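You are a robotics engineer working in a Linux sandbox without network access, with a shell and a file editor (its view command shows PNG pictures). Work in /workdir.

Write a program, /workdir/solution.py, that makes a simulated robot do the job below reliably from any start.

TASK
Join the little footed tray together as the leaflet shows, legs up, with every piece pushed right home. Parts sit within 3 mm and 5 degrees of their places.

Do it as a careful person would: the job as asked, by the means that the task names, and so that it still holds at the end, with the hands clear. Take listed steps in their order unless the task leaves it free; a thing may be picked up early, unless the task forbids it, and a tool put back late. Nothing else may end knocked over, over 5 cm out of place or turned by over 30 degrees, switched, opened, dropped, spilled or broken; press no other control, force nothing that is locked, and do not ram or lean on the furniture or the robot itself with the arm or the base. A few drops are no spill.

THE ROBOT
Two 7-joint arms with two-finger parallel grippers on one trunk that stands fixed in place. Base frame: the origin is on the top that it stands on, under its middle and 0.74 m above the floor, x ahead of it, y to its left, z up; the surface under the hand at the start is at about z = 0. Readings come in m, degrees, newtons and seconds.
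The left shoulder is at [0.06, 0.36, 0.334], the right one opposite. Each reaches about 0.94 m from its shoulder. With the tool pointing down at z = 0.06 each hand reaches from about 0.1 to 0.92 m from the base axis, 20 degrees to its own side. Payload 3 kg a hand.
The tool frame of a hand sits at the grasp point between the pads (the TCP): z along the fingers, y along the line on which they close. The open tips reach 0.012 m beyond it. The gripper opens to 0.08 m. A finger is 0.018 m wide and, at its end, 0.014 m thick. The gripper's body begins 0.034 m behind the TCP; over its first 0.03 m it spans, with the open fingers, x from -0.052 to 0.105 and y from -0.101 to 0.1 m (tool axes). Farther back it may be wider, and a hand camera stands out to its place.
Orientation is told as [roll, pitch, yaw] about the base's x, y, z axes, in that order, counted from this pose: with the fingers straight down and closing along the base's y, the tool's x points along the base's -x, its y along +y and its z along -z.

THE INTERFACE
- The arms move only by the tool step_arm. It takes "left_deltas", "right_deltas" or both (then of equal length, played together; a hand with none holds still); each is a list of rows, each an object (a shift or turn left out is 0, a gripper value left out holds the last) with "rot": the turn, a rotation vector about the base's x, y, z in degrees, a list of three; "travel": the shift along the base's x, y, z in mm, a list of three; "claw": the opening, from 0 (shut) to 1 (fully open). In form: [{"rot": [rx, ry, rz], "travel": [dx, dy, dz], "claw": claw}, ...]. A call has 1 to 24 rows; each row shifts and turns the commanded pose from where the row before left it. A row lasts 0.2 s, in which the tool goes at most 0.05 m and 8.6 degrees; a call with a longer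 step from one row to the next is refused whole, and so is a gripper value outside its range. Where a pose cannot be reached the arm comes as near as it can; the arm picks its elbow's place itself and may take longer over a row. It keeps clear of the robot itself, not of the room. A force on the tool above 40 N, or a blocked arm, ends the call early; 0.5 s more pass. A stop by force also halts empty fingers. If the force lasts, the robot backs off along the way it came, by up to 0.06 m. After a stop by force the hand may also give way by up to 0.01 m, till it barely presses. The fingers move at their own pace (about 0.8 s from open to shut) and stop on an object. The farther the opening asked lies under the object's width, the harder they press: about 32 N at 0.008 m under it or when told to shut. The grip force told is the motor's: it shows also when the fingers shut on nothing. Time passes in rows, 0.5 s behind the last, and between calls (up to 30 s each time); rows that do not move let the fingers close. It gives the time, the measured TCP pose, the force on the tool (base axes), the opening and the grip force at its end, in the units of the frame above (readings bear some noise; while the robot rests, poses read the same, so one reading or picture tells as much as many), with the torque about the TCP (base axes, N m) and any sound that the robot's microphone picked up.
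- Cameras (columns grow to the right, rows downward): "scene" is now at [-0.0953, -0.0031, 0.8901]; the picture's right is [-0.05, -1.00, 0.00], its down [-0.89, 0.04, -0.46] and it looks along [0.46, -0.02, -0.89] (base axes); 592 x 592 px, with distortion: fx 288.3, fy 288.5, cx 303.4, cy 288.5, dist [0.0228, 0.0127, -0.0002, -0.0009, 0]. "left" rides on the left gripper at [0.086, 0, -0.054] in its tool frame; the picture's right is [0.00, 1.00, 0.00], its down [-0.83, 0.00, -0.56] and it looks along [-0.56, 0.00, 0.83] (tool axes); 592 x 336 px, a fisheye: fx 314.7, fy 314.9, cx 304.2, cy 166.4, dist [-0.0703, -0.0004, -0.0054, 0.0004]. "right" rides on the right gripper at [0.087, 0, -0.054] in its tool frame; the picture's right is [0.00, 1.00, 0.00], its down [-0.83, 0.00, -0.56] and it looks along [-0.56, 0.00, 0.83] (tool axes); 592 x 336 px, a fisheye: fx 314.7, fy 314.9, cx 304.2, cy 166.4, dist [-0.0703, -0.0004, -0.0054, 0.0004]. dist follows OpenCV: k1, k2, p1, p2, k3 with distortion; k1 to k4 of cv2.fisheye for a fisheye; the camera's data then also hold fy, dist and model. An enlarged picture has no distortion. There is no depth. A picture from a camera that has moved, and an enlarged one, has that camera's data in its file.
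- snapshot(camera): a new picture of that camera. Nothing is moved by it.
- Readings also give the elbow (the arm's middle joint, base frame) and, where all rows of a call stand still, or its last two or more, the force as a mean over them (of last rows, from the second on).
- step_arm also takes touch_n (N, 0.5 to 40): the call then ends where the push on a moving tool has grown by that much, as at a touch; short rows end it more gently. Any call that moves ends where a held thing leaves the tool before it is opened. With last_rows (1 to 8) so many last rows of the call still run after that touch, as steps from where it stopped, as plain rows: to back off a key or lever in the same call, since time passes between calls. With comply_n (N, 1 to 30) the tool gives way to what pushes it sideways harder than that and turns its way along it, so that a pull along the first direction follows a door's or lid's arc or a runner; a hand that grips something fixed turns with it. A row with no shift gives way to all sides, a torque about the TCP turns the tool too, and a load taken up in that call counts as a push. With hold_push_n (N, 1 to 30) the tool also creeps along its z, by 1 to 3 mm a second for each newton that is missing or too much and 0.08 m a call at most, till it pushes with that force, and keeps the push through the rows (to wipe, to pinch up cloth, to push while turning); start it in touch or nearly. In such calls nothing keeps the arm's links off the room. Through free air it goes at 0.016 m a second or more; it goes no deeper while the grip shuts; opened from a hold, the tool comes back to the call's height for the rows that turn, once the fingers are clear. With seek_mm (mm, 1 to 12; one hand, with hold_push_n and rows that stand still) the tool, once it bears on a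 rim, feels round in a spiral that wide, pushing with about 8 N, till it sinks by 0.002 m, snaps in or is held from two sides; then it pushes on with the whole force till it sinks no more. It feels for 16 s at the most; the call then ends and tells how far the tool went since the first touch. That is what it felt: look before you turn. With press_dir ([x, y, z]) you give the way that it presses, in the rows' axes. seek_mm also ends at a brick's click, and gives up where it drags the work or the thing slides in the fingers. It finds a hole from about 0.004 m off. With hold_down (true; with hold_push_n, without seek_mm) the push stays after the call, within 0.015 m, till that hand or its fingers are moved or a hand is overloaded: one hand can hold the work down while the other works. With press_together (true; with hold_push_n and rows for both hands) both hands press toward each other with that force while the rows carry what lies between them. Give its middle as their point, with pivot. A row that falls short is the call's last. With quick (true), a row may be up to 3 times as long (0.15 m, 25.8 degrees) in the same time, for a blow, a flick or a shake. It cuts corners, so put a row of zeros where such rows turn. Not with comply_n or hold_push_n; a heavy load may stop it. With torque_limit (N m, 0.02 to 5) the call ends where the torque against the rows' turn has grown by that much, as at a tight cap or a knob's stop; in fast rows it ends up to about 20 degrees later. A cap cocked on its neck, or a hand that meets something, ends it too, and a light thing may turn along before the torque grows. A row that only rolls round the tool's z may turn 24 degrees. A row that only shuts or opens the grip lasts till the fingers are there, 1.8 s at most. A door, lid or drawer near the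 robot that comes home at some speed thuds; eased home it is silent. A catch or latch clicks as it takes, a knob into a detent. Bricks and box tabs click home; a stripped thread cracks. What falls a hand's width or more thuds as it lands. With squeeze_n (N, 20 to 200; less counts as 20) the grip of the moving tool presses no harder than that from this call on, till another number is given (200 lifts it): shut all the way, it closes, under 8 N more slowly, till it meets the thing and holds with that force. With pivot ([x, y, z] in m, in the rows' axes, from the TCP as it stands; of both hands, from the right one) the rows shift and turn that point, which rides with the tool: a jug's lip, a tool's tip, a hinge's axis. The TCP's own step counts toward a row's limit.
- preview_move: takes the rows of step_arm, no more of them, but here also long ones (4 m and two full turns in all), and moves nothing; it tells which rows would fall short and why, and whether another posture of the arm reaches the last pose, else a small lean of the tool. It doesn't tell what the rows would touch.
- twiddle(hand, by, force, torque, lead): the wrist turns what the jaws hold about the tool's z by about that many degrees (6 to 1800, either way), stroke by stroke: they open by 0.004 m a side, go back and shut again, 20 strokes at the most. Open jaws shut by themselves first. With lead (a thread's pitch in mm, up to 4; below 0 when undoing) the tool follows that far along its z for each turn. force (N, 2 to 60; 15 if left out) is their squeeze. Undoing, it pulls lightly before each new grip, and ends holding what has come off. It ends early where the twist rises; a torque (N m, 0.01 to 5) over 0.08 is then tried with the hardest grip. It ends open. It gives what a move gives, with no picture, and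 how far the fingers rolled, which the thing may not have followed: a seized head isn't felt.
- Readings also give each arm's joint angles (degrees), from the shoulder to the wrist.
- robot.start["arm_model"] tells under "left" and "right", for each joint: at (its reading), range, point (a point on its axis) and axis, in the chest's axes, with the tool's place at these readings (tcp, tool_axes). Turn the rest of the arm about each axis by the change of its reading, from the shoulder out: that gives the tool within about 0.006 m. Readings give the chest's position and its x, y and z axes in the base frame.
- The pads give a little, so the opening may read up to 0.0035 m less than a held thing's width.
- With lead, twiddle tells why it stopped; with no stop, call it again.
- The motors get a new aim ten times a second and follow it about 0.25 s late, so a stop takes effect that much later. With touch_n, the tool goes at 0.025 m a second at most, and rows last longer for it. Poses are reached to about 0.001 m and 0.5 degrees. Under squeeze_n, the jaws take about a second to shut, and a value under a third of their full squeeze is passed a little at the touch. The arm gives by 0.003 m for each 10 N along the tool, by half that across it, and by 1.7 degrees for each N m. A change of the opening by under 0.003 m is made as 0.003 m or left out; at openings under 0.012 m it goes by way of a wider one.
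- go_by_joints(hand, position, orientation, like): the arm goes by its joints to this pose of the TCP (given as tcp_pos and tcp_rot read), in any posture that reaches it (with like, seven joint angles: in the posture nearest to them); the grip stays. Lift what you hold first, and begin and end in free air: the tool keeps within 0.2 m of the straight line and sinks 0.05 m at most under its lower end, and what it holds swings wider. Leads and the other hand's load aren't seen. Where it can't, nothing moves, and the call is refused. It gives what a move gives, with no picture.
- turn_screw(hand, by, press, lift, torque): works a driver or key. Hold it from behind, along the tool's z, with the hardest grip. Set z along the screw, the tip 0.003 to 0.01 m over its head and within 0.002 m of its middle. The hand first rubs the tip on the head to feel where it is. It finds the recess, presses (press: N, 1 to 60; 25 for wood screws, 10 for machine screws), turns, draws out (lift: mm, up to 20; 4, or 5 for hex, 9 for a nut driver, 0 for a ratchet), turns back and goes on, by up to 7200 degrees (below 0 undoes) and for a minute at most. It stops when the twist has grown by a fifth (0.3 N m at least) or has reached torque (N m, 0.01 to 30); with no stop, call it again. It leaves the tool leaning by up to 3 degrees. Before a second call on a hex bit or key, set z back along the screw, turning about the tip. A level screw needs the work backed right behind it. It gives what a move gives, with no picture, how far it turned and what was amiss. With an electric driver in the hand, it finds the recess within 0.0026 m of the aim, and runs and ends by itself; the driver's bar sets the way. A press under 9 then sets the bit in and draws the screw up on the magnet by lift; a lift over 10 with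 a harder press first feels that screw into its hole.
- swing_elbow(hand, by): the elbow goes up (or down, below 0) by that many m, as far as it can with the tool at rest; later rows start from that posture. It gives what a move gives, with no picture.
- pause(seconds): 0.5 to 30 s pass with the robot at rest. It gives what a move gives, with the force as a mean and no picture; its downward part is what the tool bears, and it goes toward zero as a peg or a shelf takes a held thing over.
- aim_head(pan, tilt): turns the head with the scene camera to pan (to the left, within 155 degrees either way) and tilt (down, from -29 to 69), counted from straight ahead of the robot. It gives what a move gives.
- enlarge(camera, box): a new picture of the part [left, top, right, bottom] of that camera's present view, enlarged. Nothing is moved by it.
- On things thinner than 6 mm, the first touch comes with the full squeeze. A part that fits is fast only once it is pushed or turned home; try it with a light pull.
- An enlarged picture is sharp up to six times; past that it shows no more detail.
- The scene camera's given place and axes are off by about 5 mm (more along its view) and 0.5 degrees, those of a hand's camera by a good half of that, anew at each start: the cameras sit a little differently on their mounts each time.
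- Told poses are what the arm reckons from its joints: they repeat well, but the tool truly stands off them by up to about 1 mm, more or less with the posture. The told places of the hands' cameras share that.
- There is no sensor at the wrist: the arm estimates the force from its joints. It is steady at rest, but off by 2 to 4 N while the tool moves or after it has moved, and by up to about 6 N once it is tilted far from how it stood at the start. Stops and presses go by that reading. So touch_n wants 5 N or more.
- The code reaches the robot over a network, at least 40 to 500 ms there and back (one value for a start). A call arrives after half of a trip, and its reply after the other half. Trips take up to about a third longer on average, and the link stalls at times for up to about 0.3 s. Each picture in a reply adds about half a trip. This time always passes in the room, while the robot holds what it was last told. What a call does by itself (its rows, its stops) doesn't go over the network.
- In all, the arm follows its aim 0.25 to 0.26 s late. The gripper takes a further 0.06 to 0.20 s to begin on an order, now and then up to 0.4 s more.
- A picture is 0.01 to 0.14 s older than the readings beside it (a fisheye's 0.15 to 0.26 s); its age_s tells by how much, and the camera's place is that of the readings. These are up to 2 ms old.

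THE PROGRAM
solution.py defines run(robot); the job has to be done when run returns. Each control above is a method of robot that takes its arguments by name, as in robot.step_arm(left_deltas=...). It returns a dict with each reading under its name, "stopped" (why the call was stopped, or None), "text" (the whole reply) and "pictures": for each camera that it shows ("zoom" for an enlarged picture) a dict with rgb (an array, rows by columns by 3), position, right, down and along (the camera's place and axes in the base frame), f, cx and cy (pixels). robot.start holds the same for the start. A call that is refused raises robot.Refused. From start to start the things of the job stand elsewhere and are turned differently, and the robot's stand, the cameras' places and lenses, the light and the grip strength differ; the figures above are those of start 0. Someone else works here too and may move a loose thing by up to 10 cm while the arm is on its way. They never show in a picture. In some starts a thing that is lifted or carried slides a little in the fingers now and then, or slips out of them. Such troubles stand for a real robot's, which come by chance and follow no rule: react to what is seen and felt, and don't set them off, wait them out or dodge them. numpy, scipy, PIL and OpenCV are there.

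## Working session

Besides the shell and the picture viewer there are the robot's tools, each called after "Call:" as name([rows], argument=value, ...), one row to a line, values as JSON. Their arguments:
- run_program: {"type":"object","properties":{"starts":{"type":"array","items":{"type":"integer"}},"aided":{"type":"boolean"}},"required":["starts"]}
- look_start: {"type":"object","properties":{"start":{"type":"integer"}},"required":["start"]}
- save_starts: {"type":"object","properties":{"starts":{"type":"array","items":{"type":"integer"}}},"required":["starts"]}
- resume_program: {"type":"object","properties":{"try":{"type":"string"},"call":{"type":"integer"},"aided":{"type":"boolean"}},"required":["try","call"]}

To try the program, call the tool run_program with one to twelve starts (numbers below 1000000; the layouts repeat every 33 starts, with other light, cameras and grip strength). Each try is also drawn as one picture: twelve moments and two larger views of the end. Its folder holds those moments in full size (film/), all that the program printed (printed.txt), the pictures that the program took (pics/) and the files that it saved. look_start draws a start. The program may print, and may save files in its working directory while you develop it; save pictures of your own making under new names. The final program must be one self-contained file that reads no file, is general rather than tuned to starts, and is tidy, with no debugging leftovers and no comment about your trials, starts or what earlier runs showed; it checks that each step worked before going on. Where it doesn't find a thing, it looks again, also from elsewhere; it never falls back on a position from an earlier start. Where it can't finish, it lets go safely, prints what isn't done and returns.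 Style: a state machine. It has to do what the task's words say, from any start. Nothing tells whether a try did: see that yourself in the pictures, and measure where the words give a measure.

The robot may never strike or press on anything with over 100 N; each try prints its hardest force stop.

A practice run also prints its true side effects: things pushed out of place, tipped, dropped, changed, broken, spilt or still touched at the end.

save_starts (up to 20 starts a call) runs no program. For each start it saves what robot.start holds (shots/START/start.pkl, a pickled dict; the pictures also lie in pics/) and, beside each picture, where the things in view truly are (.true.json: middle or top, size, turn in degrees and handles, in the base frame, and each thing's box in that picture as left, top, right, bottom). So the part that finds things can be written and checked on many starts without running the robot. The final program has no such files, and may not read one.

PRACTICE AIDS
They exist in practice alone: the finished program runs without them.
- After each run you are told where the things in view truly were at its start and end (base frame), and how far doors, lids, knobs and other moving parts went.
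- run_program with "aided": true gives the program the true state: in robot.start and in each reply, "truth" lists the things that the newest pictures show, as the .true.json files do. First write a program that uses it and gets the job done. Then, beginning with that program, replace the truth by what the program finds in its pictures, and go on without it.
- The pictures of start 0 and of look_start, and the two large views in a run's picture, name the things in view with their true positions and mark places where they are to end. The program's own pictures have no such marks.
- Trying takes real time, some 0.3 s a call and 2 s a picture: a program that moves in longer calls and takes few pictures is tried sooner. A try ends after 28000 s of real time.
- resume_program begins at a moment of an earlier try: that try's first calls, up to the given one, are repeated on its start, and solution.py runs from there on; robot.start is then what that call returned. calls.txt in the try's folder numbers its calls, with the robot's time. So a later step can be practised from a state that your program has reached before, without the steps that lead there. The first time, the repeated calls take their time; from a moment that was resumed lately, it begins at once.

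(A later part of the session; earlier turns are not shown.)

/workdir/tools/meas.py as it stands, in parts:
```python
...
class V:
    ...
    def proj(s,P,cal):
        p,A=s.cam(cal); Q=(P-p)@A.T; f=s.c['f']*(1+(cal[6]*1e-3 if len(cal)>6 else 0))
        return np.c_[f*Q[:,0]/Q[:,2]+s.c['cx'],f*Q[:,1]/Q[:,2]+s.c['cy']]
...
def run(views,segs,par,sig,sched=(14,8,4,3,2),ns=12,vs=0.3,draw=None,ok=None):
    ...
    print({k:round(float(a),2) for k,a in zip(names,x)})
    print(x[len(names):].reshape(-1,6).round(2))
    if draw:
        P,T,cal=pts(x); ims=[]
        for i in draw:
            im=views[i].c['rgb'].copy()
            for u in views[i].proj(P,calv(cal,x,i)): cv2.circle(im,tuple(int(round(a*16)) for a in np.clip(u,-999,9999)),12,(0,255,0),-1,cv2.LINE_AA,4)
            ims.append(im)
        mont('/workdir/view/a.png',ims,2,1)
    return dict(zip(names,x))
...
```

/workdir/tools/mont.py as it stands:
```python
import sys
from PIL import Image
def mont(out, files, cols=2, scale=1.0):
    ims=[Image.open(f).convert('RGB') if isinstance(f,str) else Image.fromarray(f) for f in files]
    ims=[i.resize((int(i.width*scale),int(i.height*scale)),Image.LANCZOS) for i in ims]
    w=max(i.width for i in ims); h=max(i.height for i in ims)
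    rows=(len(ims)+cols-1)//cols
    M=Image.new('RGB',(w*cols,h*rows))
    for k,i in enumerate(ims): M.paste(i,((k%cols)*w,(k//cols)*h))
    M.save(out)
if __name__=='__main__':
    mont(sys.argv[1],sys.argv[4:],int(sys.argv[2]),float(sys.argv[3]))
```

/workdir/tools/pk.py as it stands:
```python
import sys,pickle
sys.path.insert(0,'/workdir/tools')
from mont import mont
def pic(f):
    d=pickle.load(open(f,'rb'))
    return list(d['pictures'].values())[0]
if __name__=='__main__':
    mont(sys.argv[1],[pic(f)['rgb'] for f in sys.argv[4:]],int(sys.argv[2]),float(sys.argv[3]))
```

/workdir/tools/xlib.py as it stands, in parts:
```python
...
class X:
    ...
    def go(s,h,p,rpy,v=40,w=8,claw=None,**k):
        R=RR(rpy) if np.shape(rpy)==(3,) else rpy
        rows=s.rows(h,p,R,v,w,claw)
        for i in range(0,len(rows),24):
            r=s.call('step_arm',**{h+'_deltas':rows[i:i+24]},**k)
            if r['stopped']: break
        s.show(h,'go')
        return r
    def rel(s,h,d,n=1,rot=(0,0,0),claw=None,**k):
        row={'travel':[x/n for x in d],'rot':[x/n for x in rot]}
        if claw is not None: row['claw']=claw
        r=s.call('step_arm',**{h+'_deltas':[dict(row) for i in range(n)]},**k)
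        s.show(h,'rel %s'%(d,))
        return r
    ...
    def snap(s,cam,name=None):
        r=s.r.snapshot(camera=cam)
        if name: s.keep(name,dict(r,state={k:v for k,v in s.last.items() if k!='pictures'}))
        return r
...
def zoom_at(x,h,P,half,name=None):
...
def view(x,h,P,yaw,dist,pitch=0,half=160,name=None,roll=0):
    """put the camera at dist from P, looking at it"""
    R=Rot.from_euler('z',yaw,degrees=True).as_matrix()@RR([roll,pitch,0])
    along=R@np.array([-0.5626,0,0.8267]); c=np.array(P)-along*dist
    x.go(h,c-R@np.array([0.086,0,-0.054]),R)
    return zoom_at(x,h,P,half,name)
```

Call:
resume_program(try="runs/009_start0", call=62)

```text
start 0: the program ran to its end; ended at 213 s after 75 calls; force stops 0; side effects: sb stretcher0 is still touched; picture: runs/010_start0/film.png
truly, at the start (base frame, m): footed tray panel middle [0.533, -0.062, 0.01], turned 89.0 degrees; square leg middle [0.578, -0.252, 0.07], turned 91.0 degrees; square leg middle [0.549, 0.153, 0.07], turned 84.0 degrees; square leg middle [0.582, -0.452, 0.07], turned 91.0 degrees; square leg middle [0.572, 0.352, 0.07], turned 84.0 degrees; long apron middle [0.633, -0.352, 0.028], turned 91.0 degrees; short apron middle [0.69, -0.351, 0.028], turned 91.0 degrees; long stretcher middle [0.523, -0.353, 0.022], turned 91.0 degrees; foot runner middle [0.41, -0.354, 0.007], turned -96.0 degrees; long apron middle [0.613, 0.247, 0.028], turned 84.0 degrees; short apron middle [0.67, 0.241, 0.028], turned 84.0 degrees; long stretcher middle [0.504, 0.259, 0.022], turned 84.0 degrees; foot runner middle [0.415, 0.306, 0.014], turned 78.0 degrees; second footed tray board middle [0.559, 0.253, 0.009], turned 84.0 degrees; first footed tray board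 middle [0.578, -0.352, 0.009], turned 91.0 degrees; footed tray leaflet middle [0.192, 0.046, 0.133], turned 95.0 degrees
truly, at the end (base frame, m): footed tray panel middle [0.533, -0.062, 0.01], turned 89.0 degrees; square leg middle [0.601, -0.167, 0.072], turned 89.0 degrees; square leg middle [0.549, 0.153, 0.07], turned 84.0 degrees; square leg middle [0.606, 0.039, 0.072], turned 89.0 degrees; square leg middle [0.572, 0.352, 0.07], turned 84.0 degrees; long apron middle [0.633, -0.352, 0.028], turned 91.0 degrees; short apron middle [0.69, -0.351, 0.028], turned 91.0 degrees; long stretcher middle [0.604, -0.064, 0.091], turned 89.0 degrees; foot runner middle [0.41, -0.354, 0.007], turned -96.0 degrees; long apron middle [0.613, 0.247, 0.028], turned 84.0 degrees; short apron middle [0.67, 0.241, 0.028], turned 84.0 degrees; long stretcher middle [0.504, 0.259, 0.022], turned 84.0 degrees; foot runner middle [0.415, 0.306, 0.014], turned 78.0 degrees; first footed tray board middle [0.578, -0.352, 0.009], turned 91.0 degrees; second footed tray board middle [0.559, 0.253, 0.009], turned 84.0 degrees; footed tray leaflet middle [0.192, 0.046, 0.133], turned 95.0 degrees
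6045, -0.0631, 0.1137] [0.1, 0.1, 88.7] [0.5, -0.7, 1.0] [-0.18, 0.06, 0.17] 
a [0.6044, -0.0629, 0.1189] [0.1, 0.1, 88.7] [0.4, -1.5, -2.3] [-0.15, 0.12, 0.13] 
[0, 0.9, 0] [0.6046, -0.0628, 0.1142] [0.1, 0.0, 88.7] [1.6, -2.2, -0.4] [-0.15, 0.24, 0.02] 
a [0.6044, -0.0622, 0.1185] [0.1, 0.1, 88.7] [-0.9, -1.7, -1.1] [-0.14, -0.1, -0.02] 
[0, 1.4, 0] [0.6045, -0.0622, 0.1137] [0.1, 0.1, 88.7] [-0.6, -1.8, 0.4] [-0.17, -0.21, 0.03] 
a [0.6042, -0.0644, 0.1185] [0.1, 0.1, 88.7] [-0.6, 0.8, 0.1] [-0.32, -0.2, 0.01] 
[0, -0.9, 0] [0.6043, -0.0643, 0.1134] [0.1, 0.1, 88.7] [0.6, -1.4, 1.2] [-0.06, -0.11, 0.01] 
a [0.6043, -0.0652, 0.1185] [0.1, 0.0, 88.7] [-0.8, -0.7, -0.5] [-0.05, -0.06, -0.04] 
[0, -1.4, 0] [0.6045, -0.0652, 0.1135] [0.1, 0.1, 88.7] [-0.4, -1.0, 0.5] [-0.04, -0.06, 0.12] 
a [0.6048, -0.0637, 0.1178] [0.1, 0.1, 89.2] [0.6, -1.4, -0.9] [-0.25, -0.01, 0.05] 
[0, 0, 0.4] [0.6046, -0.0635, 0.1131] [0.1, 0.1, 89.2] [1.6, -2.2, 0.9] [-0.04, 0.1, 0.05] 
a [0.6048, -0.0639, 0.1183] [0.1, 0.1, 89.7] [0.8, -1.8, -1.1] [-0.07, 0.08, -0.09] 
[0, 0, 0.8] [0.6041, -0.0635, 0.1128] [0.1, 0.0, 89.7] [-0.2, -1.5, -0.2] [-0.06, -0.02, -0.1] 
t [0.6041, -0.0638, 0.1018] [0.1, 0.1, 88.7] [0.7, -1.4, -0.4] [-0.2, 0.03, 0.1] 
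t [0.6044, -0.0634, 0.0831] [0.2, -0.1, 88.7] [-2.2, -1.7, -0.2] [-0.1, -0.23, 0.12] stopped in row 12 (right hand): the force on the tool change
clock: 210.8
left_tcp_pos: [0.4501, 0.4003, 0.3995]
left_tcp_rot: [0.0, 0.1, -89.7]
left_force: [-1.3, 1.9, 0.6]
left_torque: [-0.25, -0.02, -0.07]
left_finger_gap: 0.08
left_grip_force: 0.0
left_joint angles: [13.2, -31.3, -16.1, 138.1, -8.8, 72.4, -87.7]
left_elbow: [-0.029, 0.4041, 0.6452]
right_tcp_pos: [0.6044, -0.0634, 0.0831]
right_tcp_rot: [0.2, -0.1, 88.7]
right_force: [-2.2, -1.7, -0.2]
right_torque: [-0.1, -0.23, 0.12]
right_finger_gap: 0.0263
right_grip_force: 32.1
right_joint angles: [21.3, 33.3, 7.4, 111.2, -6.7, 36.0, -55.8]
right_elbow: [0.281, -0.262, 0.5531]
right joints allow a turn about the tool's z of: [210.0, -180.0]
chest position: [0.0001, -0.0, 0.3341]
chest axes: [[1.0, 0.0, 0.0], [0.0, 1.0, 0.0], [0.0, 0.0, 1.0]]
head pan, tilt: [-2.8, 62.9]
stopped in row 12 (right hand): the force on the tool changed by as much as was asked; the commanded pose now lies on the row's line, as far along as the tool got
t [0.6043, -0.0634, 0.0831] [0.2, 0.0, 88.7] [-2.1, -1.6, -0.2] [-0.12, -0.22, 0.12] 
t [0.6041, -0.0636, 0.0934] [0.1, 0.1, 88.7] [-0.7, -1.1, -2.6] [-0.06, -0.14, -0.06]
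```

```bash
cd /workdir; head -17 runs/010_start0/printed.txt
```

```text
s [0.6039, -0.0636, 0.1241] [0.2, 0.1, 88.7] [0.4, -1.1, -0.8] [0.12, -0.04, 0.08] 
a [0.6052, -0.0638, 0.1202] [0.1, 0.1, 88.7] [0.8, -0.6, 1.1] [0.03, -0.12, -0.07] 
[0.5, 0, 0] [0.6052, -0.0638, 0.1152] [0.1, 0.1, 88.7] [1.4, -2.0, -0.8] [0.23, 0.08, -0.23] 
a [0.6051, -0.0638, 0.1204] [0.1, 0.1, 88.7] [0.4, -0.9, -0.2] [-0.14, 0.04, -0.02] 
[0.9, 0, 0] [0.6053, -0.0635, 0.115] [0.1, 0.1, 88.7] [1.2, -0.4, 0.0] [-0.15, 0.16, 0.09] 
a [0.6059, -0.0634, 0.1199] [0.1, 0.1, 88.7] [1.5, -2.0, -1.5] [0.07, 0.06, 0.08] 
[1.4, 0, 0] [0.6059, -0.0633, 0.1157] [0.1, 0.1, 88.7] [-0.5, -2.3, -0.1] [0.04, -0.24, 0.08] 
a [0.6065, -0.064, 0.1198] [0.1, 0.1, 88.7] [-0.5, -2.7, -0.4] [0.22, 0.02, 0.15] 
[2, 0, 0] [0.6068, -0.0636, 0.1151] [0.1, 0.1, 88.7] [0.8, -2.3, -0.8] [0.15, -0.02, 0.08] 
a [0.6043, -0.0633, 0.1194] [0.1, 0.1, 88.7] [-0.5, -1.7, -0.3] [-0.01, 0.01, 0.04] 
[-0.5, 0, 0] [0.6043, -0.0634, 0.1143] [0.1, 0.1, 88.7] [-0.4, -2.8, 1.0] [0.07, 0.01, -0.05] 
a [0.6038, -0.0636, 0.1196] [0.1, 0.0, 88.7] [-1.1, -0.3, -0.4] [-0.29, -0.26, -0.04] 
[-0.9, 0, 0] [0.6036, -0.0635, 0.1143] [0.1, 0.1, 88.7] [-0.1, -1.7, 0.3] [-0.09, -0.21, -0.1] 
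a [0.6032, -0.0634, 0.1192] [0.1, 0.1, 88.7] [1.6, -1.6, -0.4] [-0.01, 0.05, 0.12] 
[-1.4, 0, 0] [0.6034, -0.0634, 0.1145] [0.1, 0.1, 88.7] [0.5, -0.4, 0.1] [-0.19, -0.06, 0.05] 
a [0.6044, -0.0633, 0.1193] [0.1, 0.1, 88.7] [-1.1, -1.7, 0.3] [-0.08, -0.14, 0.22] 
[0, 0.5, 0] [0.6045, -0.0631, 0.1137] [0.1, 0.1, 88.7] [0.5, -0.7, 1.0] [-0.18, 0.06, 0.17] 
```

```bash
cd /workdir; cat > exp.py <<'E'
def run(robot):
    x=X(robot)
    h='right'
    x.show=lambda *a:None
    def st(tag): 
        r=x.last; print(tag,r[h+'_tcp_pos'],r[h+'_tcp_rot'],r[h+'_force'],r[h+'_torque'][:2],(r['stopped'] or '')[:60])
    st('s')
    for o in ([0.5,0,0],[0.9,0,0],[1.4,0,0],[2,0,0],[-0.9,0,0],[-1.4,0,0],[0,0.9,0],[0,1.4,0],[0,-0.9,0],[0,-1.4,0],[0,0,0.4],[0,0,0.8]):
        x.rel(h,[o[0],o[1],0],rot=[0,0,o[2]])
        x.rel(h,[0,0,-8],n=10); st(o)
        x.rel(h,[-o[0],-o[1],0],rot=[0,0,-o[2]]) if x.last[h+'_tcp_pos'][2]<0.1245 else x.rel(h,[-o[0],-o[1],5],rot=[0,0,-o[2]],n=2) and x.rel(h,[0,0,-5])
        x.rel(h,[0,0,8],n=4)
E
cat tools/xlib.py exp.py > solution.py
```

```text
(no output)
```

Call:
resume_program(try="runs/009_start0", call=60)

```text
start 0: the program ran to its end; ended at 171 s after 48 calls; force stops 0; side effects: sb stretcher0 is still touched; picture: runs/011_start0/film.png
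truly, at the start (base frame, m): footed tray panel middle [0.533, -0.062, 0.01], turned 89.0 degrees; square leg middle [0.578, -0.252, 0.07], turned 91.0 degrees; square leg middle [0.549, 0.153, 0.07], turned 84.0 degrees; square leg middle [0.582, -0.452, 0.07], turned 91.0 degrees; square leg middle [0.572, 0.352, 0.07], turned 84.0 degrees; long apron middle [0.633, -0.352, 0.028], turned 91.0 degrees; short apron middle [0.69, -0.351, 0.028], turned 91.0 degrees; long stretcher middle [0.523, -0.353, 0.022], turned 91.0 degrees; foot runner middle [0.41, -0.354, 0.007], turned -96.0 degrees; long apron middle [0.613, 0.247, 0.028], turned 84.0 degrees; short apron middle [0.67, 0.241, 0.028], turned 84.0 degrees; long stretcher middle [0.504, 0.259, 0.022], turned 84.0 degrees; foot runner middle [0.415, 0.306, 0.014], turned 78.0 degrees; second footed tray board middle [0.559, 0.253, 0.009], turned 84.0 degrees; first footed tray board middle [0.578, -0.352, 0.009], turned 91.0 degrees; footed tray leaflet middle [0.192, 0.046, 0.133], turned 95.0 degrees
truly, at the end (base frame, m): footed tray panel middle [0.533, -0.062, 0.01], turned 89.0 degrees; square leg middle [0.601, -0.167, 0.072], turned 89.0 degrees; square leg middle [0.549, 0.153, 0.07], turned 84.0 degrees; square leg middle [0.606, 0.039, 0.072], turned 89.0 degrees; square leg middle [0.572, 0.352, 0.07], turned 84.0 degrees; long apron middle [0.633, -0.352, 0.028], turned 91.0 degrees; short apron middle [0.69, -0.351, 0.028], turned 91.0 degrees; long stretcher middle [0.604, -0.064, 0.128], turned 89.0 degrees; foot runner middle [0.41, -0.354, 0.007], turned -96.0 degrees; long apron middle [0.613, 0.247, 0.028], turned 84.0 degrees; short apron middle [0.67, 0.241, 0.028], turned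 84.0 degrees; long stretcher middle [0.504, 0.259, 0.022], turned 84.0 degrees; foot runner middle [0.415, 0.306, 0.014], turned 78.0 degrees; first footed tray board middle [0.578, -0.352, 0.009], turned 91.0 degrees; second footed tray board middle [0.559, 0.253, 0.009], turned 84.0 degrees; footed tray leaflet middle [0.192, 0.046, 0.133], turned 95.0 degrees
s [0.6041, -0.0638, 0.1309] [0.1, 0.1, 88.7] [-0.6, 0.2, -1.1] [-0.1, -0.1] 
[0.5, 0, 0] [0.605, -0.0639, 0.1228] [0.2, 0.1, 88.7] [1.0, -0.7, 0.5] [-0.03, -0.03] 
[0.9, 0, 0] [0.6048, -0.0638, 0.1229] [0.1, 0.1, 88.7] [0.4, -1.7, -0.9] [0.17, -0.05] 
[1.4, 0, 0] [0.6055, -0.0633, 0.1225] [0.2, 0.1, 88.7] [-1.3, 0.8, 0.5] [-0.25, -0.17] 
[2, 0, 0] [0.6063, -0.0635, 0.1234] [0.2, -0.3, 88.7] [0.5, 0.4, 2.4] [0.09, 0.02] 
[-0.9, 0, 0] [0.6032, -0.0637, 0.1221] [0.1, 0.1, 88.7] [-0.5, -0.5, 0.8] [0.0, -0.17] 
[-1.4, 0, 0] [0.6031, -0.0635, 0.1227] [0.1, 0.1, 88.7] [0.0, -1.8, -0.5] [0.18, -0.06] 
[0, 0.9, 0] [0.6046, -0.0629, 0.1229] [0.1, 0.1, 88.7] [-0.5, -2.4, -0.8] [-0.04, -0.09] 
[0, 1.4, 0] [0.6042, -0.0625, 0.1228] [0.1, 0.1, 88.7] [-1.6, -1.9, -1.6] [-0.15, -0.29] 
[0, -0.9, 0] [0.6044, -0.0641, 0.1226] [0.1, 0.1, 88.7] [1.7, -1.6, 0.4] [-0.07, 0.24] 
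[0, -1.4, 0] [0.604, -0.0653, 0.1227] [0.1, 0.1, 88.7] [1.8, -0.4, -1.2] [-0.2, -0.03] 
[0, 0, 0.4] [0.6045, -0.0637, 0.1227] [0.1, 0.1, 89.2] [1.3, -2.9, 0.3] [0.04, -0.05] 
[0, 0, 0.8] [0.6043, -0.0634, 0.1226] [0.1, 0.1, 89.6] [-1.4, -1.8, -0.3] [0.01, -0.34]
```

```bash
cd /workdir
cat > exp.py <<'E'
def run(robot):
    x=X(robot)
    x.show=lambda *a:None
    x.go('left',[0.50,0.30,0.35],[0,0,-90])
    x.go('right',[0.55,-0.12,0.25],[0,0,0])
    x.rel('right',[0,0,0],claw=0.5)
    view(x,'left',[0.55,-0.12,0.33],-90,0.38,-55,150,'h0')
    x.go('right',[0.55,-0.12,0.25],[0,0,-90])
    zoom_at(x,'left',[0.55,-0.12,0.33],150,'h1')
    x.go('right',[0.55,-0.12,0.25],[0,0,0])
    x.go('right',[0.55,-0.12,0.25],[0,0,90])
    zoom_at(x,'left',[0.55,-0.12,0.33],150,'h2')
    x.go('left',[0.50,0.30,0.40],[0,0,-45])
    x.go('left',[0.30,0.70,0.42],[0,0,45])
    h='right'
    x.go(h,[0.55,-0.12,0.40],[0,0,0])
    Lf=[0.192,0.046,0.1]
    for k,(yaw,d,p) in enumerate([(0,0.5,60),(40,0.5,45),(90,0.5,15),(110,0.45,0),(70,0.5,30)]):
        view(x,h,Lf,yaw,d,p,165,'l%d'%k); print(x.last['text'][-300:].split('head pan')[1])
    x.go(h,[0.45,-0.3,0.42],[0,0,0])
    x.go(h,[0.30,-0.70,0.42],[0,0,-45])
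    zoom_at(x,'scene',Lf,105,'l9')
    x.snap('scene','sc')
E
cat tools/xlib.py exp.py > solution.py
```

```text
(no output)
```

Call:
run_program(starts=[0])

```text
start 0: the program ran to its end; ended at 50 s after 27 calls; force stops 0; side effects: none; picture: runs/012_start0/film.png
truly, at the start (base frame, m): footed tray panel middle [0.533, -0.062, 0.01], turned 89.0 degrees; square leg middle [0.578, -0.252, 0.07], turned 91.0 degrees; square leg middle [0.549, 0.153, 0.07], turned 84.0 degrees; square leg middle [0.582, -0.452, 0.07], turned 91.0 degrees; square leg middle [0.572, 0.352, 0.07], turned 84.0 degrees; long apron middle [0.633, -0.352, 0.028], turned 91.0 degrees; short apron middle [0.69, -0.351, 0.028], turned 91.0 degrees; long stretcher middle [0.523, -0.353, 0.022], turned 91.0 degrees; foot runner middle [0.41, -0.354, 0.007], turned -96.0 degrees; long apron middle [0.613, 0.247, 0.028], turned 84.0 degrees; short apron middle [0.67, 0.241, 0.028], turned 84.0 degrees; long stretcher middle [0.504, 0.259, 0.022], turned 84.0 degrees; foot runner middle [0.415, 0.306, 0.014], turned 78.0 degrees; second footed tray board middle [0.559, 0.253, 0.009], turned 84.0 degrees; first footed tray board middle [0.578, -0.352, 0.009], turned 91.0 degrees; footed tray leaflet middle [0.192, 0.046, 0.133], turned 95.0 degrees
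truly, at the end (base frame, m): footed tray panel middle [0.533, -0.062, 0.01], turned 89.0 degrees; square leg middle [0.578, -0.252, 0.07], turned 91.0 degrees; square leg middle [0.549, 0.153, 0.07], turned 84.0 degrees; square leg middle [0.582, -0.452, 0.07], turned 91.0 degrees; square leg middle [0.572, 0.352, 0.07], turned 84.0 degrees; long apron middle [0.633, -0.352, 0.028], turned 91.0 degrees; short apron middle [0.69, -0.351, 0.028], turned 91.0 degrees; long stretcher middle [0.523, -0.353, 0.022], turned 91.0 degrees; foot runner middle [0.41, -0.354, 0.007], turned -96.0 degrees; long apron middle [0.613, 0.247, 0.028], turned 84.0 degrees; short apron middle [0.67, 0.241, 0.028], turned 84.0 degrees; long stretcher middle [0.504, 0.259, 0.022], turned 84.0 degrees; foot runner middle [0.415, 0.306, 0.014], turned 78.0 degrees
, tilt: [-2.8, 62.9]
, tilt: [-2.8, 62.9]
, tilt: [-2.8, 62.9]
, tilt: [-2.8, 62.9]
, tilt: [-2.8, 62.9]
```

```bash
cd /workdir; cat > m4.py <<'E'
import sys; sys.path.insert(0,'tools')
from meas import *
def rectify(v,cal,o,ex,ey,xr,yr,k=6,g=10):
    xs=np.arange(xr[0],xr[1],1/k); ys=np.arange(yr[1],yr[0],-1/k); X,Y=np.meshgrid(xs,ys)
    P=(np.array(o)+X[...,None]*np.array(ex)+Y[...,None]*np.array(ey)).reshape(-1,3)*1e-3
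    u=v.proj(P,cal).reshape(*X.shape,2).astype(np.float32)
    im=cv2.remap(v.c['rgb'],u[...,0],u[...,1],cv2.INTER_CUBIC)
    for y in range(int(np.ceil(yr[0]/g))*g,int(yr[1]),g):
        for x in range(int(np.ceil(xr[0]/g))*g,int(xr[1]),g):
            c=(int(round((x-xr[0])*k)),int(round((yr[1]-y)*k))); cv2.circle(im,c,2 if x%50==0 and y%50==0 else 0,(255,0,0) if x%50==0 or y%50==0 else (0,255,255),-1)
            if x%50==0 and y%50==0: cv2.putText(im,'%d,%d'%(x,y),(c[0]+2,c[1]-2),0,0.33,(255,255,0),1)
    return im
if __name__=='__main__':
    D='runs/012_start0/%s.pkl'; ims=[]
    for n,off in (('h0',0),('h1',86),('h2',40)):
        st=pickle.load(open(D%n,'rb'))['state']; p=np.array(st['right_tcp_pos'])*1e3
        ims.append(rectify(V(D%n),np.zeros(6),p+[0,off,0],[-1,0,0],[0,0,1],(-125,125),(-20,240),1.9))
    mont('view/a.png',ims,3,1)
E
python3 m4.py
```

```text
(no output)
```

View /workdir/view/a.png

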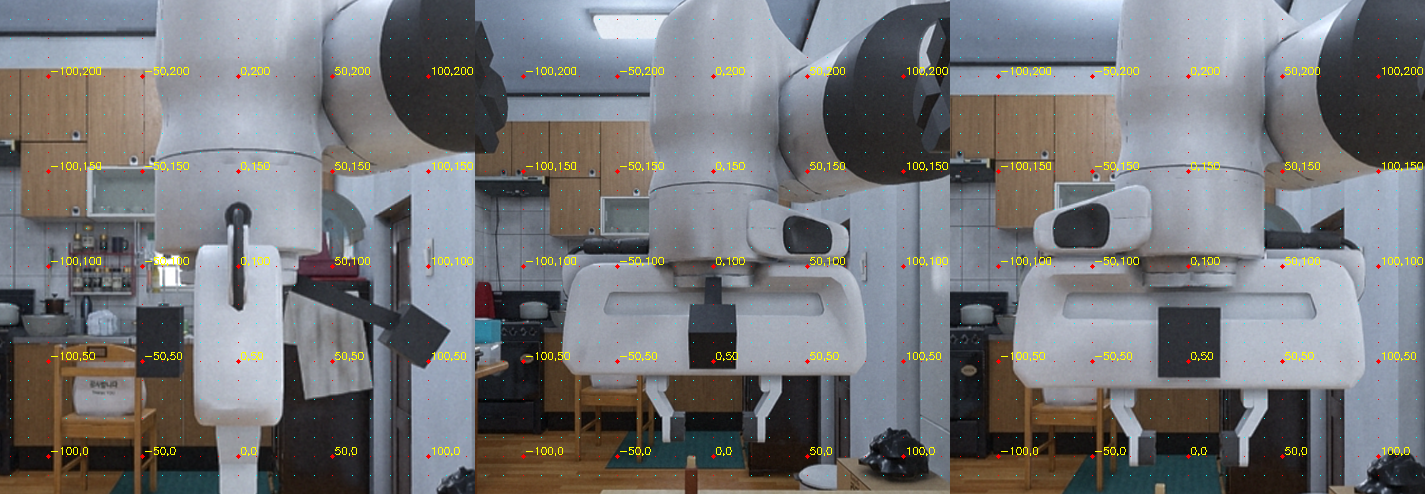

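```bash
cd /workdir
cat > m5.py <<'E'
from m4 import *
CR=np.array([-1.4,4.23,5.22,7.93,-0.58,0.77]); R=Rot.from_euler('z',91.01,degrees=True).as_matrix()
A=rectify(V('runs/007_start0/b1.pkl'),CR,[579.52,-352.42,16],R[:,0],R[:,1],(-145,145),(-150,150),2.3)
D='runs/012_start0/%s.pkl'
B=[cv2.resize(pic(D%n)['rgb'],(345,345),interpolation=cv2.INTER_AREA) for n in ('l1','l2','l3','l9')]
B=np.vstack([np.hstack(B[:2]),np.hstack(B[2:])])
mont('view/a.png',[A,B],2,1)
E
python3 m5.py
```

```text
(no output)
```

View /workdir/view/a.png

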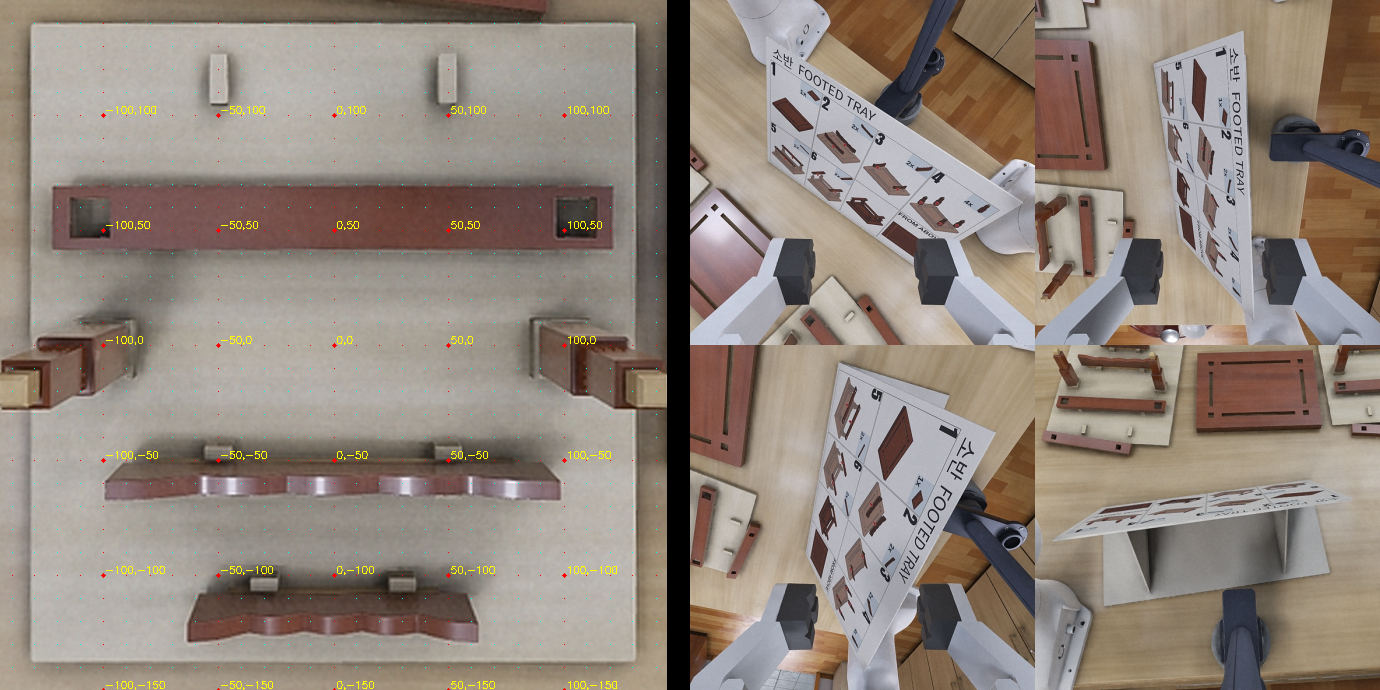

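```bash
cd /workdir; cat > m6.py <<'E'
from m4 import *
CR=np.array([-1.4,4.23,5.22,7.93,-0.58,0.77]); D='runs/012_start0/%s.pkl'
off={'l1':(690,0),'l2':(1035,0),'l3':(690,345),'l9':(1035,345)}
def ray(n,u):
    v=V(D%n); p,A=v.cam(CR if n!='l9' else np.zeros(6)); u=(np.array(u)-off[n])*592/345
    d=A.T@np.array([(u[0]-v.c['cx'])/v.c['f'],(u[1]-v.c['cy'])/v.c['f'],1]); return p*1e3,d/np.linalg.norm(d)
R=Rot.from_euler('z',95,degrees=True).as_matrix()
def tri(obs):
    A=np.zeros((3,3));b=np.zeros(3)
    for n,u in obs: p,d=ray(n,u); M=np.eye(3)-np.outer(d,d); A+=M;b+=M@p
    return ((np.linalg.solve(A,b)-[192,46,0])@R).round(0)
def pl(n,u,z): p,d=ray(n,u); return ((p+d*(z-p[2])/d[2]-[192,46,0])@R).round(0)
print(tri([('l1',(767,38)),('l2',(1243,32)),('l3',(994,433)),('l9',(1352,497))]))
print(tri([('l1',(1021,203)),('l3',(848,657)),('l9',(1054,540))]))
print(tri([('l1',(768,162)),('l2',(1154,63)),('l3',(838,365))]))
print(pl('l3',(949,394),4),pl('l9',(1104,606),4),pl('l9',(1330,573),4),pl('l9',(1150,592),4),pl('l9',(1286,573),4))
p,d=ray('l9',(1243,640)); print('pole',p+d*(0-p[2])/d[2]); p,d=ray('l9',(1280,640)); print('pole',p+d*(0-p[2])/d[2])
# short apron profile
R=Rot.from_euler('z',91.01,degrees=True).as_matrix()
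A=rectify(V('runs/007_start0/b5.pkl'),CR,np.array([579.52,-352.42,7.1])+R[:,1]*(-108),R[:,0],[0,0,1],(-70,70),(-5,50),5)
B=rectify(V('runs/007_start0/b0.pkl'),CR,np.array([579.52,-352.42,7.1])+R[:,1]*(66),R[:,0],[0,0,1],(-140,140),(-15,40),2.5)
mont('view/a.png',[A,B],2,1)
E
python3 m6.py; python3 -c "import mujoco" ; python3 -c "
import pickle,sys
sys.path.insert(0,'tools')
from mont import mont
d=pickle.load(open('shots/24/start.pkl','rb'))['pictures']; mont('view/b.png',[d['scene']['rgb']],1,1)
from PIL import Image
a=Image.open('view/a.png'); b=Image.open('view/b.png'); M=Image.new('RGB',(1292,592)); M.paste(b,(0,0)); M.paste(a.crop((0,0,700,275)),(592,0)); M.paste(a.crop((700,0,1400,275)),(592,280)); M.save('view/a.png')"
```

```text
[-211.   54.  261.]
[217.  47. 241.]
[-208.  -99.    1.]
[-213.   91.    4.] [205. 104.   4.] [-212.  101.    4.] [122.  91.   4.] [-131.   90.    4.]
pole [ 0.67654809 -6.36002189  0.        ]
pole [ -2.49090843 -71.29107236   0.        ]
```

View /workdir/view/a.png

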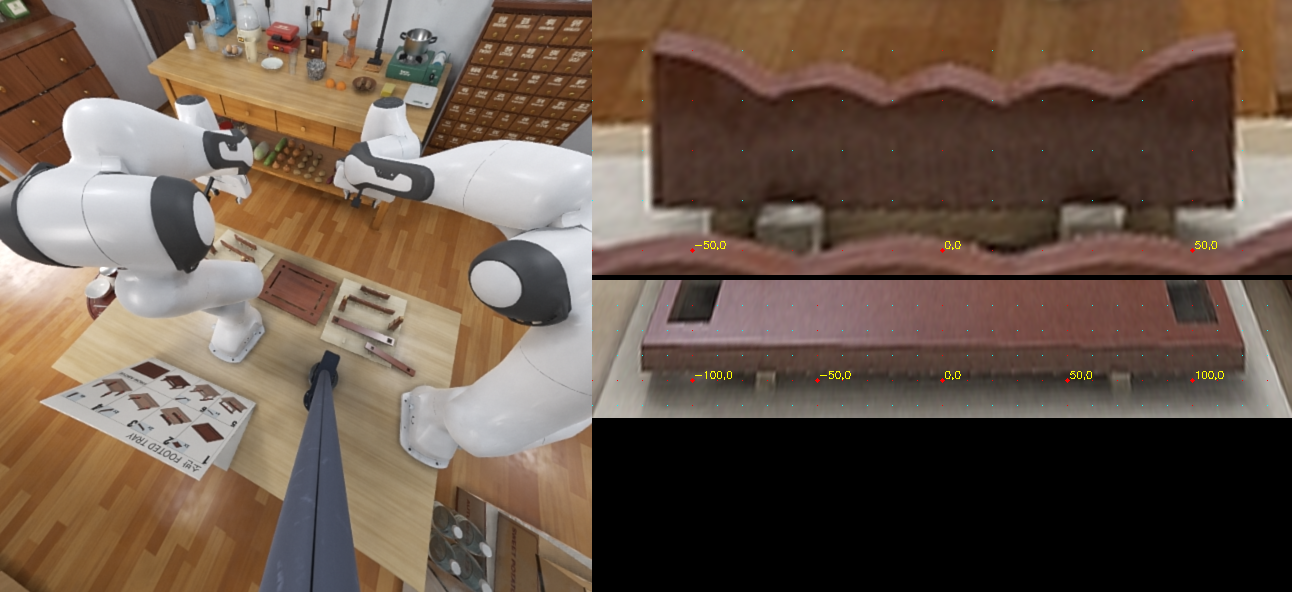

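```bash
cd /workdir
cat > m7.py <<'E'
from m4 import *
v=V('runs/007_start0/h0.pkl'); R=Rot.from_euler('xyz',[0,-0.2,0],degrees=True).as_matrix()
out=[]
for s in np.arange(0,1.01,0.05):
    r=[]
    for sg in (-1,1):
        x=sg*min(s,0.99)*91.5; zs=np.arange(15,36,0.1)
        u=v.proj((np.array([550.67,-100.06,227.56])+np.c_[0*zs+x,0*zs,zs]@R.T)*1e-3,np.zeros(6)).astype(np.float32)
        I=cv2.remap(v.c['rgb'].astype(np.float32),u[:,:1],u[:,1:],cv2.INTER_LINEAR)[:,0]
        d=np.linalg.norm(I-I[:30].mean(0),axis=1); k=np.argmax(d>22); r.append(round(zs[k]+0.3,1))
    out.append((round(s,2),*r))
print([tuple(map(float,o)) for o in out])
import glob
def m0(rgb):
    l=np.log(cv2.blur(rgb.astype(np.float32),(3,3))+12); m=l[...,0]+0.6*l[...,2]-1.6*l[...,1]; b=rgb[...,1]>90
    h,e=np.histogram(m[b],np.arange(-0.2,0.4,0.01)); return round(e[np.argmax(np.convolve(h,[1,2,1],'same'))]+0.005,2)
for c in ('scene','left','right'): print(c,[float(m0(pickle.load(open(f'shots/{s}/start.pkl','rb'))['pictures'][c]['rgb'])) for s in range(35)])
print([float(m0(pic(f)['rgb'])) for f in sorted(glob.glob('runs/007_start0/*.pkl')+glob.glob('runs/009_start0/*.pkl'))])
E
python3 m7.py
```

```text
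[(0.0, 25.4, 25.4), (0.05, 25.4, 25.4), (0.1, 25.6, 23.1), (0.15, 22.9, 21.9), (0.2, 21.1, 21.0), (0.25, 22.2, 21.8), (0.3, 23.7, 23.3), (0.35, 25.3, 24.3), (0.4, 25.3, 24.8), (0.45, 25.1, 24.5), (0.5, 24.6, 23.9), (0.55, 23.9, 23.1), (0.6, 22.9, 22.6), (0.65, 24.4, 24.2), (0.7, 26.2, 26.2), (0.75, 28.1, 27.7), (0.8, 29.5, 28.9), (0.85, 30.3, 29.8), (0.9, 30.8, 30.5), (0.95, 31.3, 30.8), (1.0, 31.8, 31.3)]
scene [0.01, 0.01, -0.0, 0.02, 0.01, 0.05, -0.01, -0.0, 0.03, -0.0, 0.02, 0.01, 0.03, -0.0, -0.02, 0.03, 0.05, 0.03, -0.01, 0.02, 0.04, -0.02, 0.01, 0.02, 0.01, -0.0, -0.05, -0.02, -0.0, 0.02, 0.02, 0.04, -0.0, 0.01, -0.03]
left [-0.02, -0.04, -0.04, -0.0, -0.02, -0.01, -0.0, -0.05, -0.03, -0.04, -0.02, -0.02, -0.01, -0.03, -0.01, -0.01, -0.01, -0.01, -0.03, -0.0, 0.02, -0.0, -0.01, -0.03, -0.02, -0.03, -0.04, 0.01, -0.01, -0.02, -0.04, -0.02, -0.02, -0.02, -0.03]
right [0.01, -0.0, -0.04, -0.01, -0.04, -0.03, -0.0, -0.06, -0.0, -0.02, -0.0, -0.08, 0.01, -0.02, -0.02, -0.01, -0.01, -0.04, -0.05, -0.0, -0.0, -0.03, -0.03, 0.01, 0.04, 0.03, -0.04, -0.04, -0.02, -0.02, -0.01, 0.02, -0.01, -0.0, -0.01]
[0.01, 0.01, 0.01, 0.01, 0.01, 0.01, -0.0, -0.0, 0.01, -0.01, -0.01, -0.01, 0.01, 0.01, 0.01, 0.01, 0.01, 0.01, 0.01, 0.01, 0.01, 0.04, 0.03, 0.02, 0.01, 0.01, 0.01, -0.0, 0.01, 0.01, 0.01, 0.02, -0.01, 0.01, 0.01, -0.0]
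```

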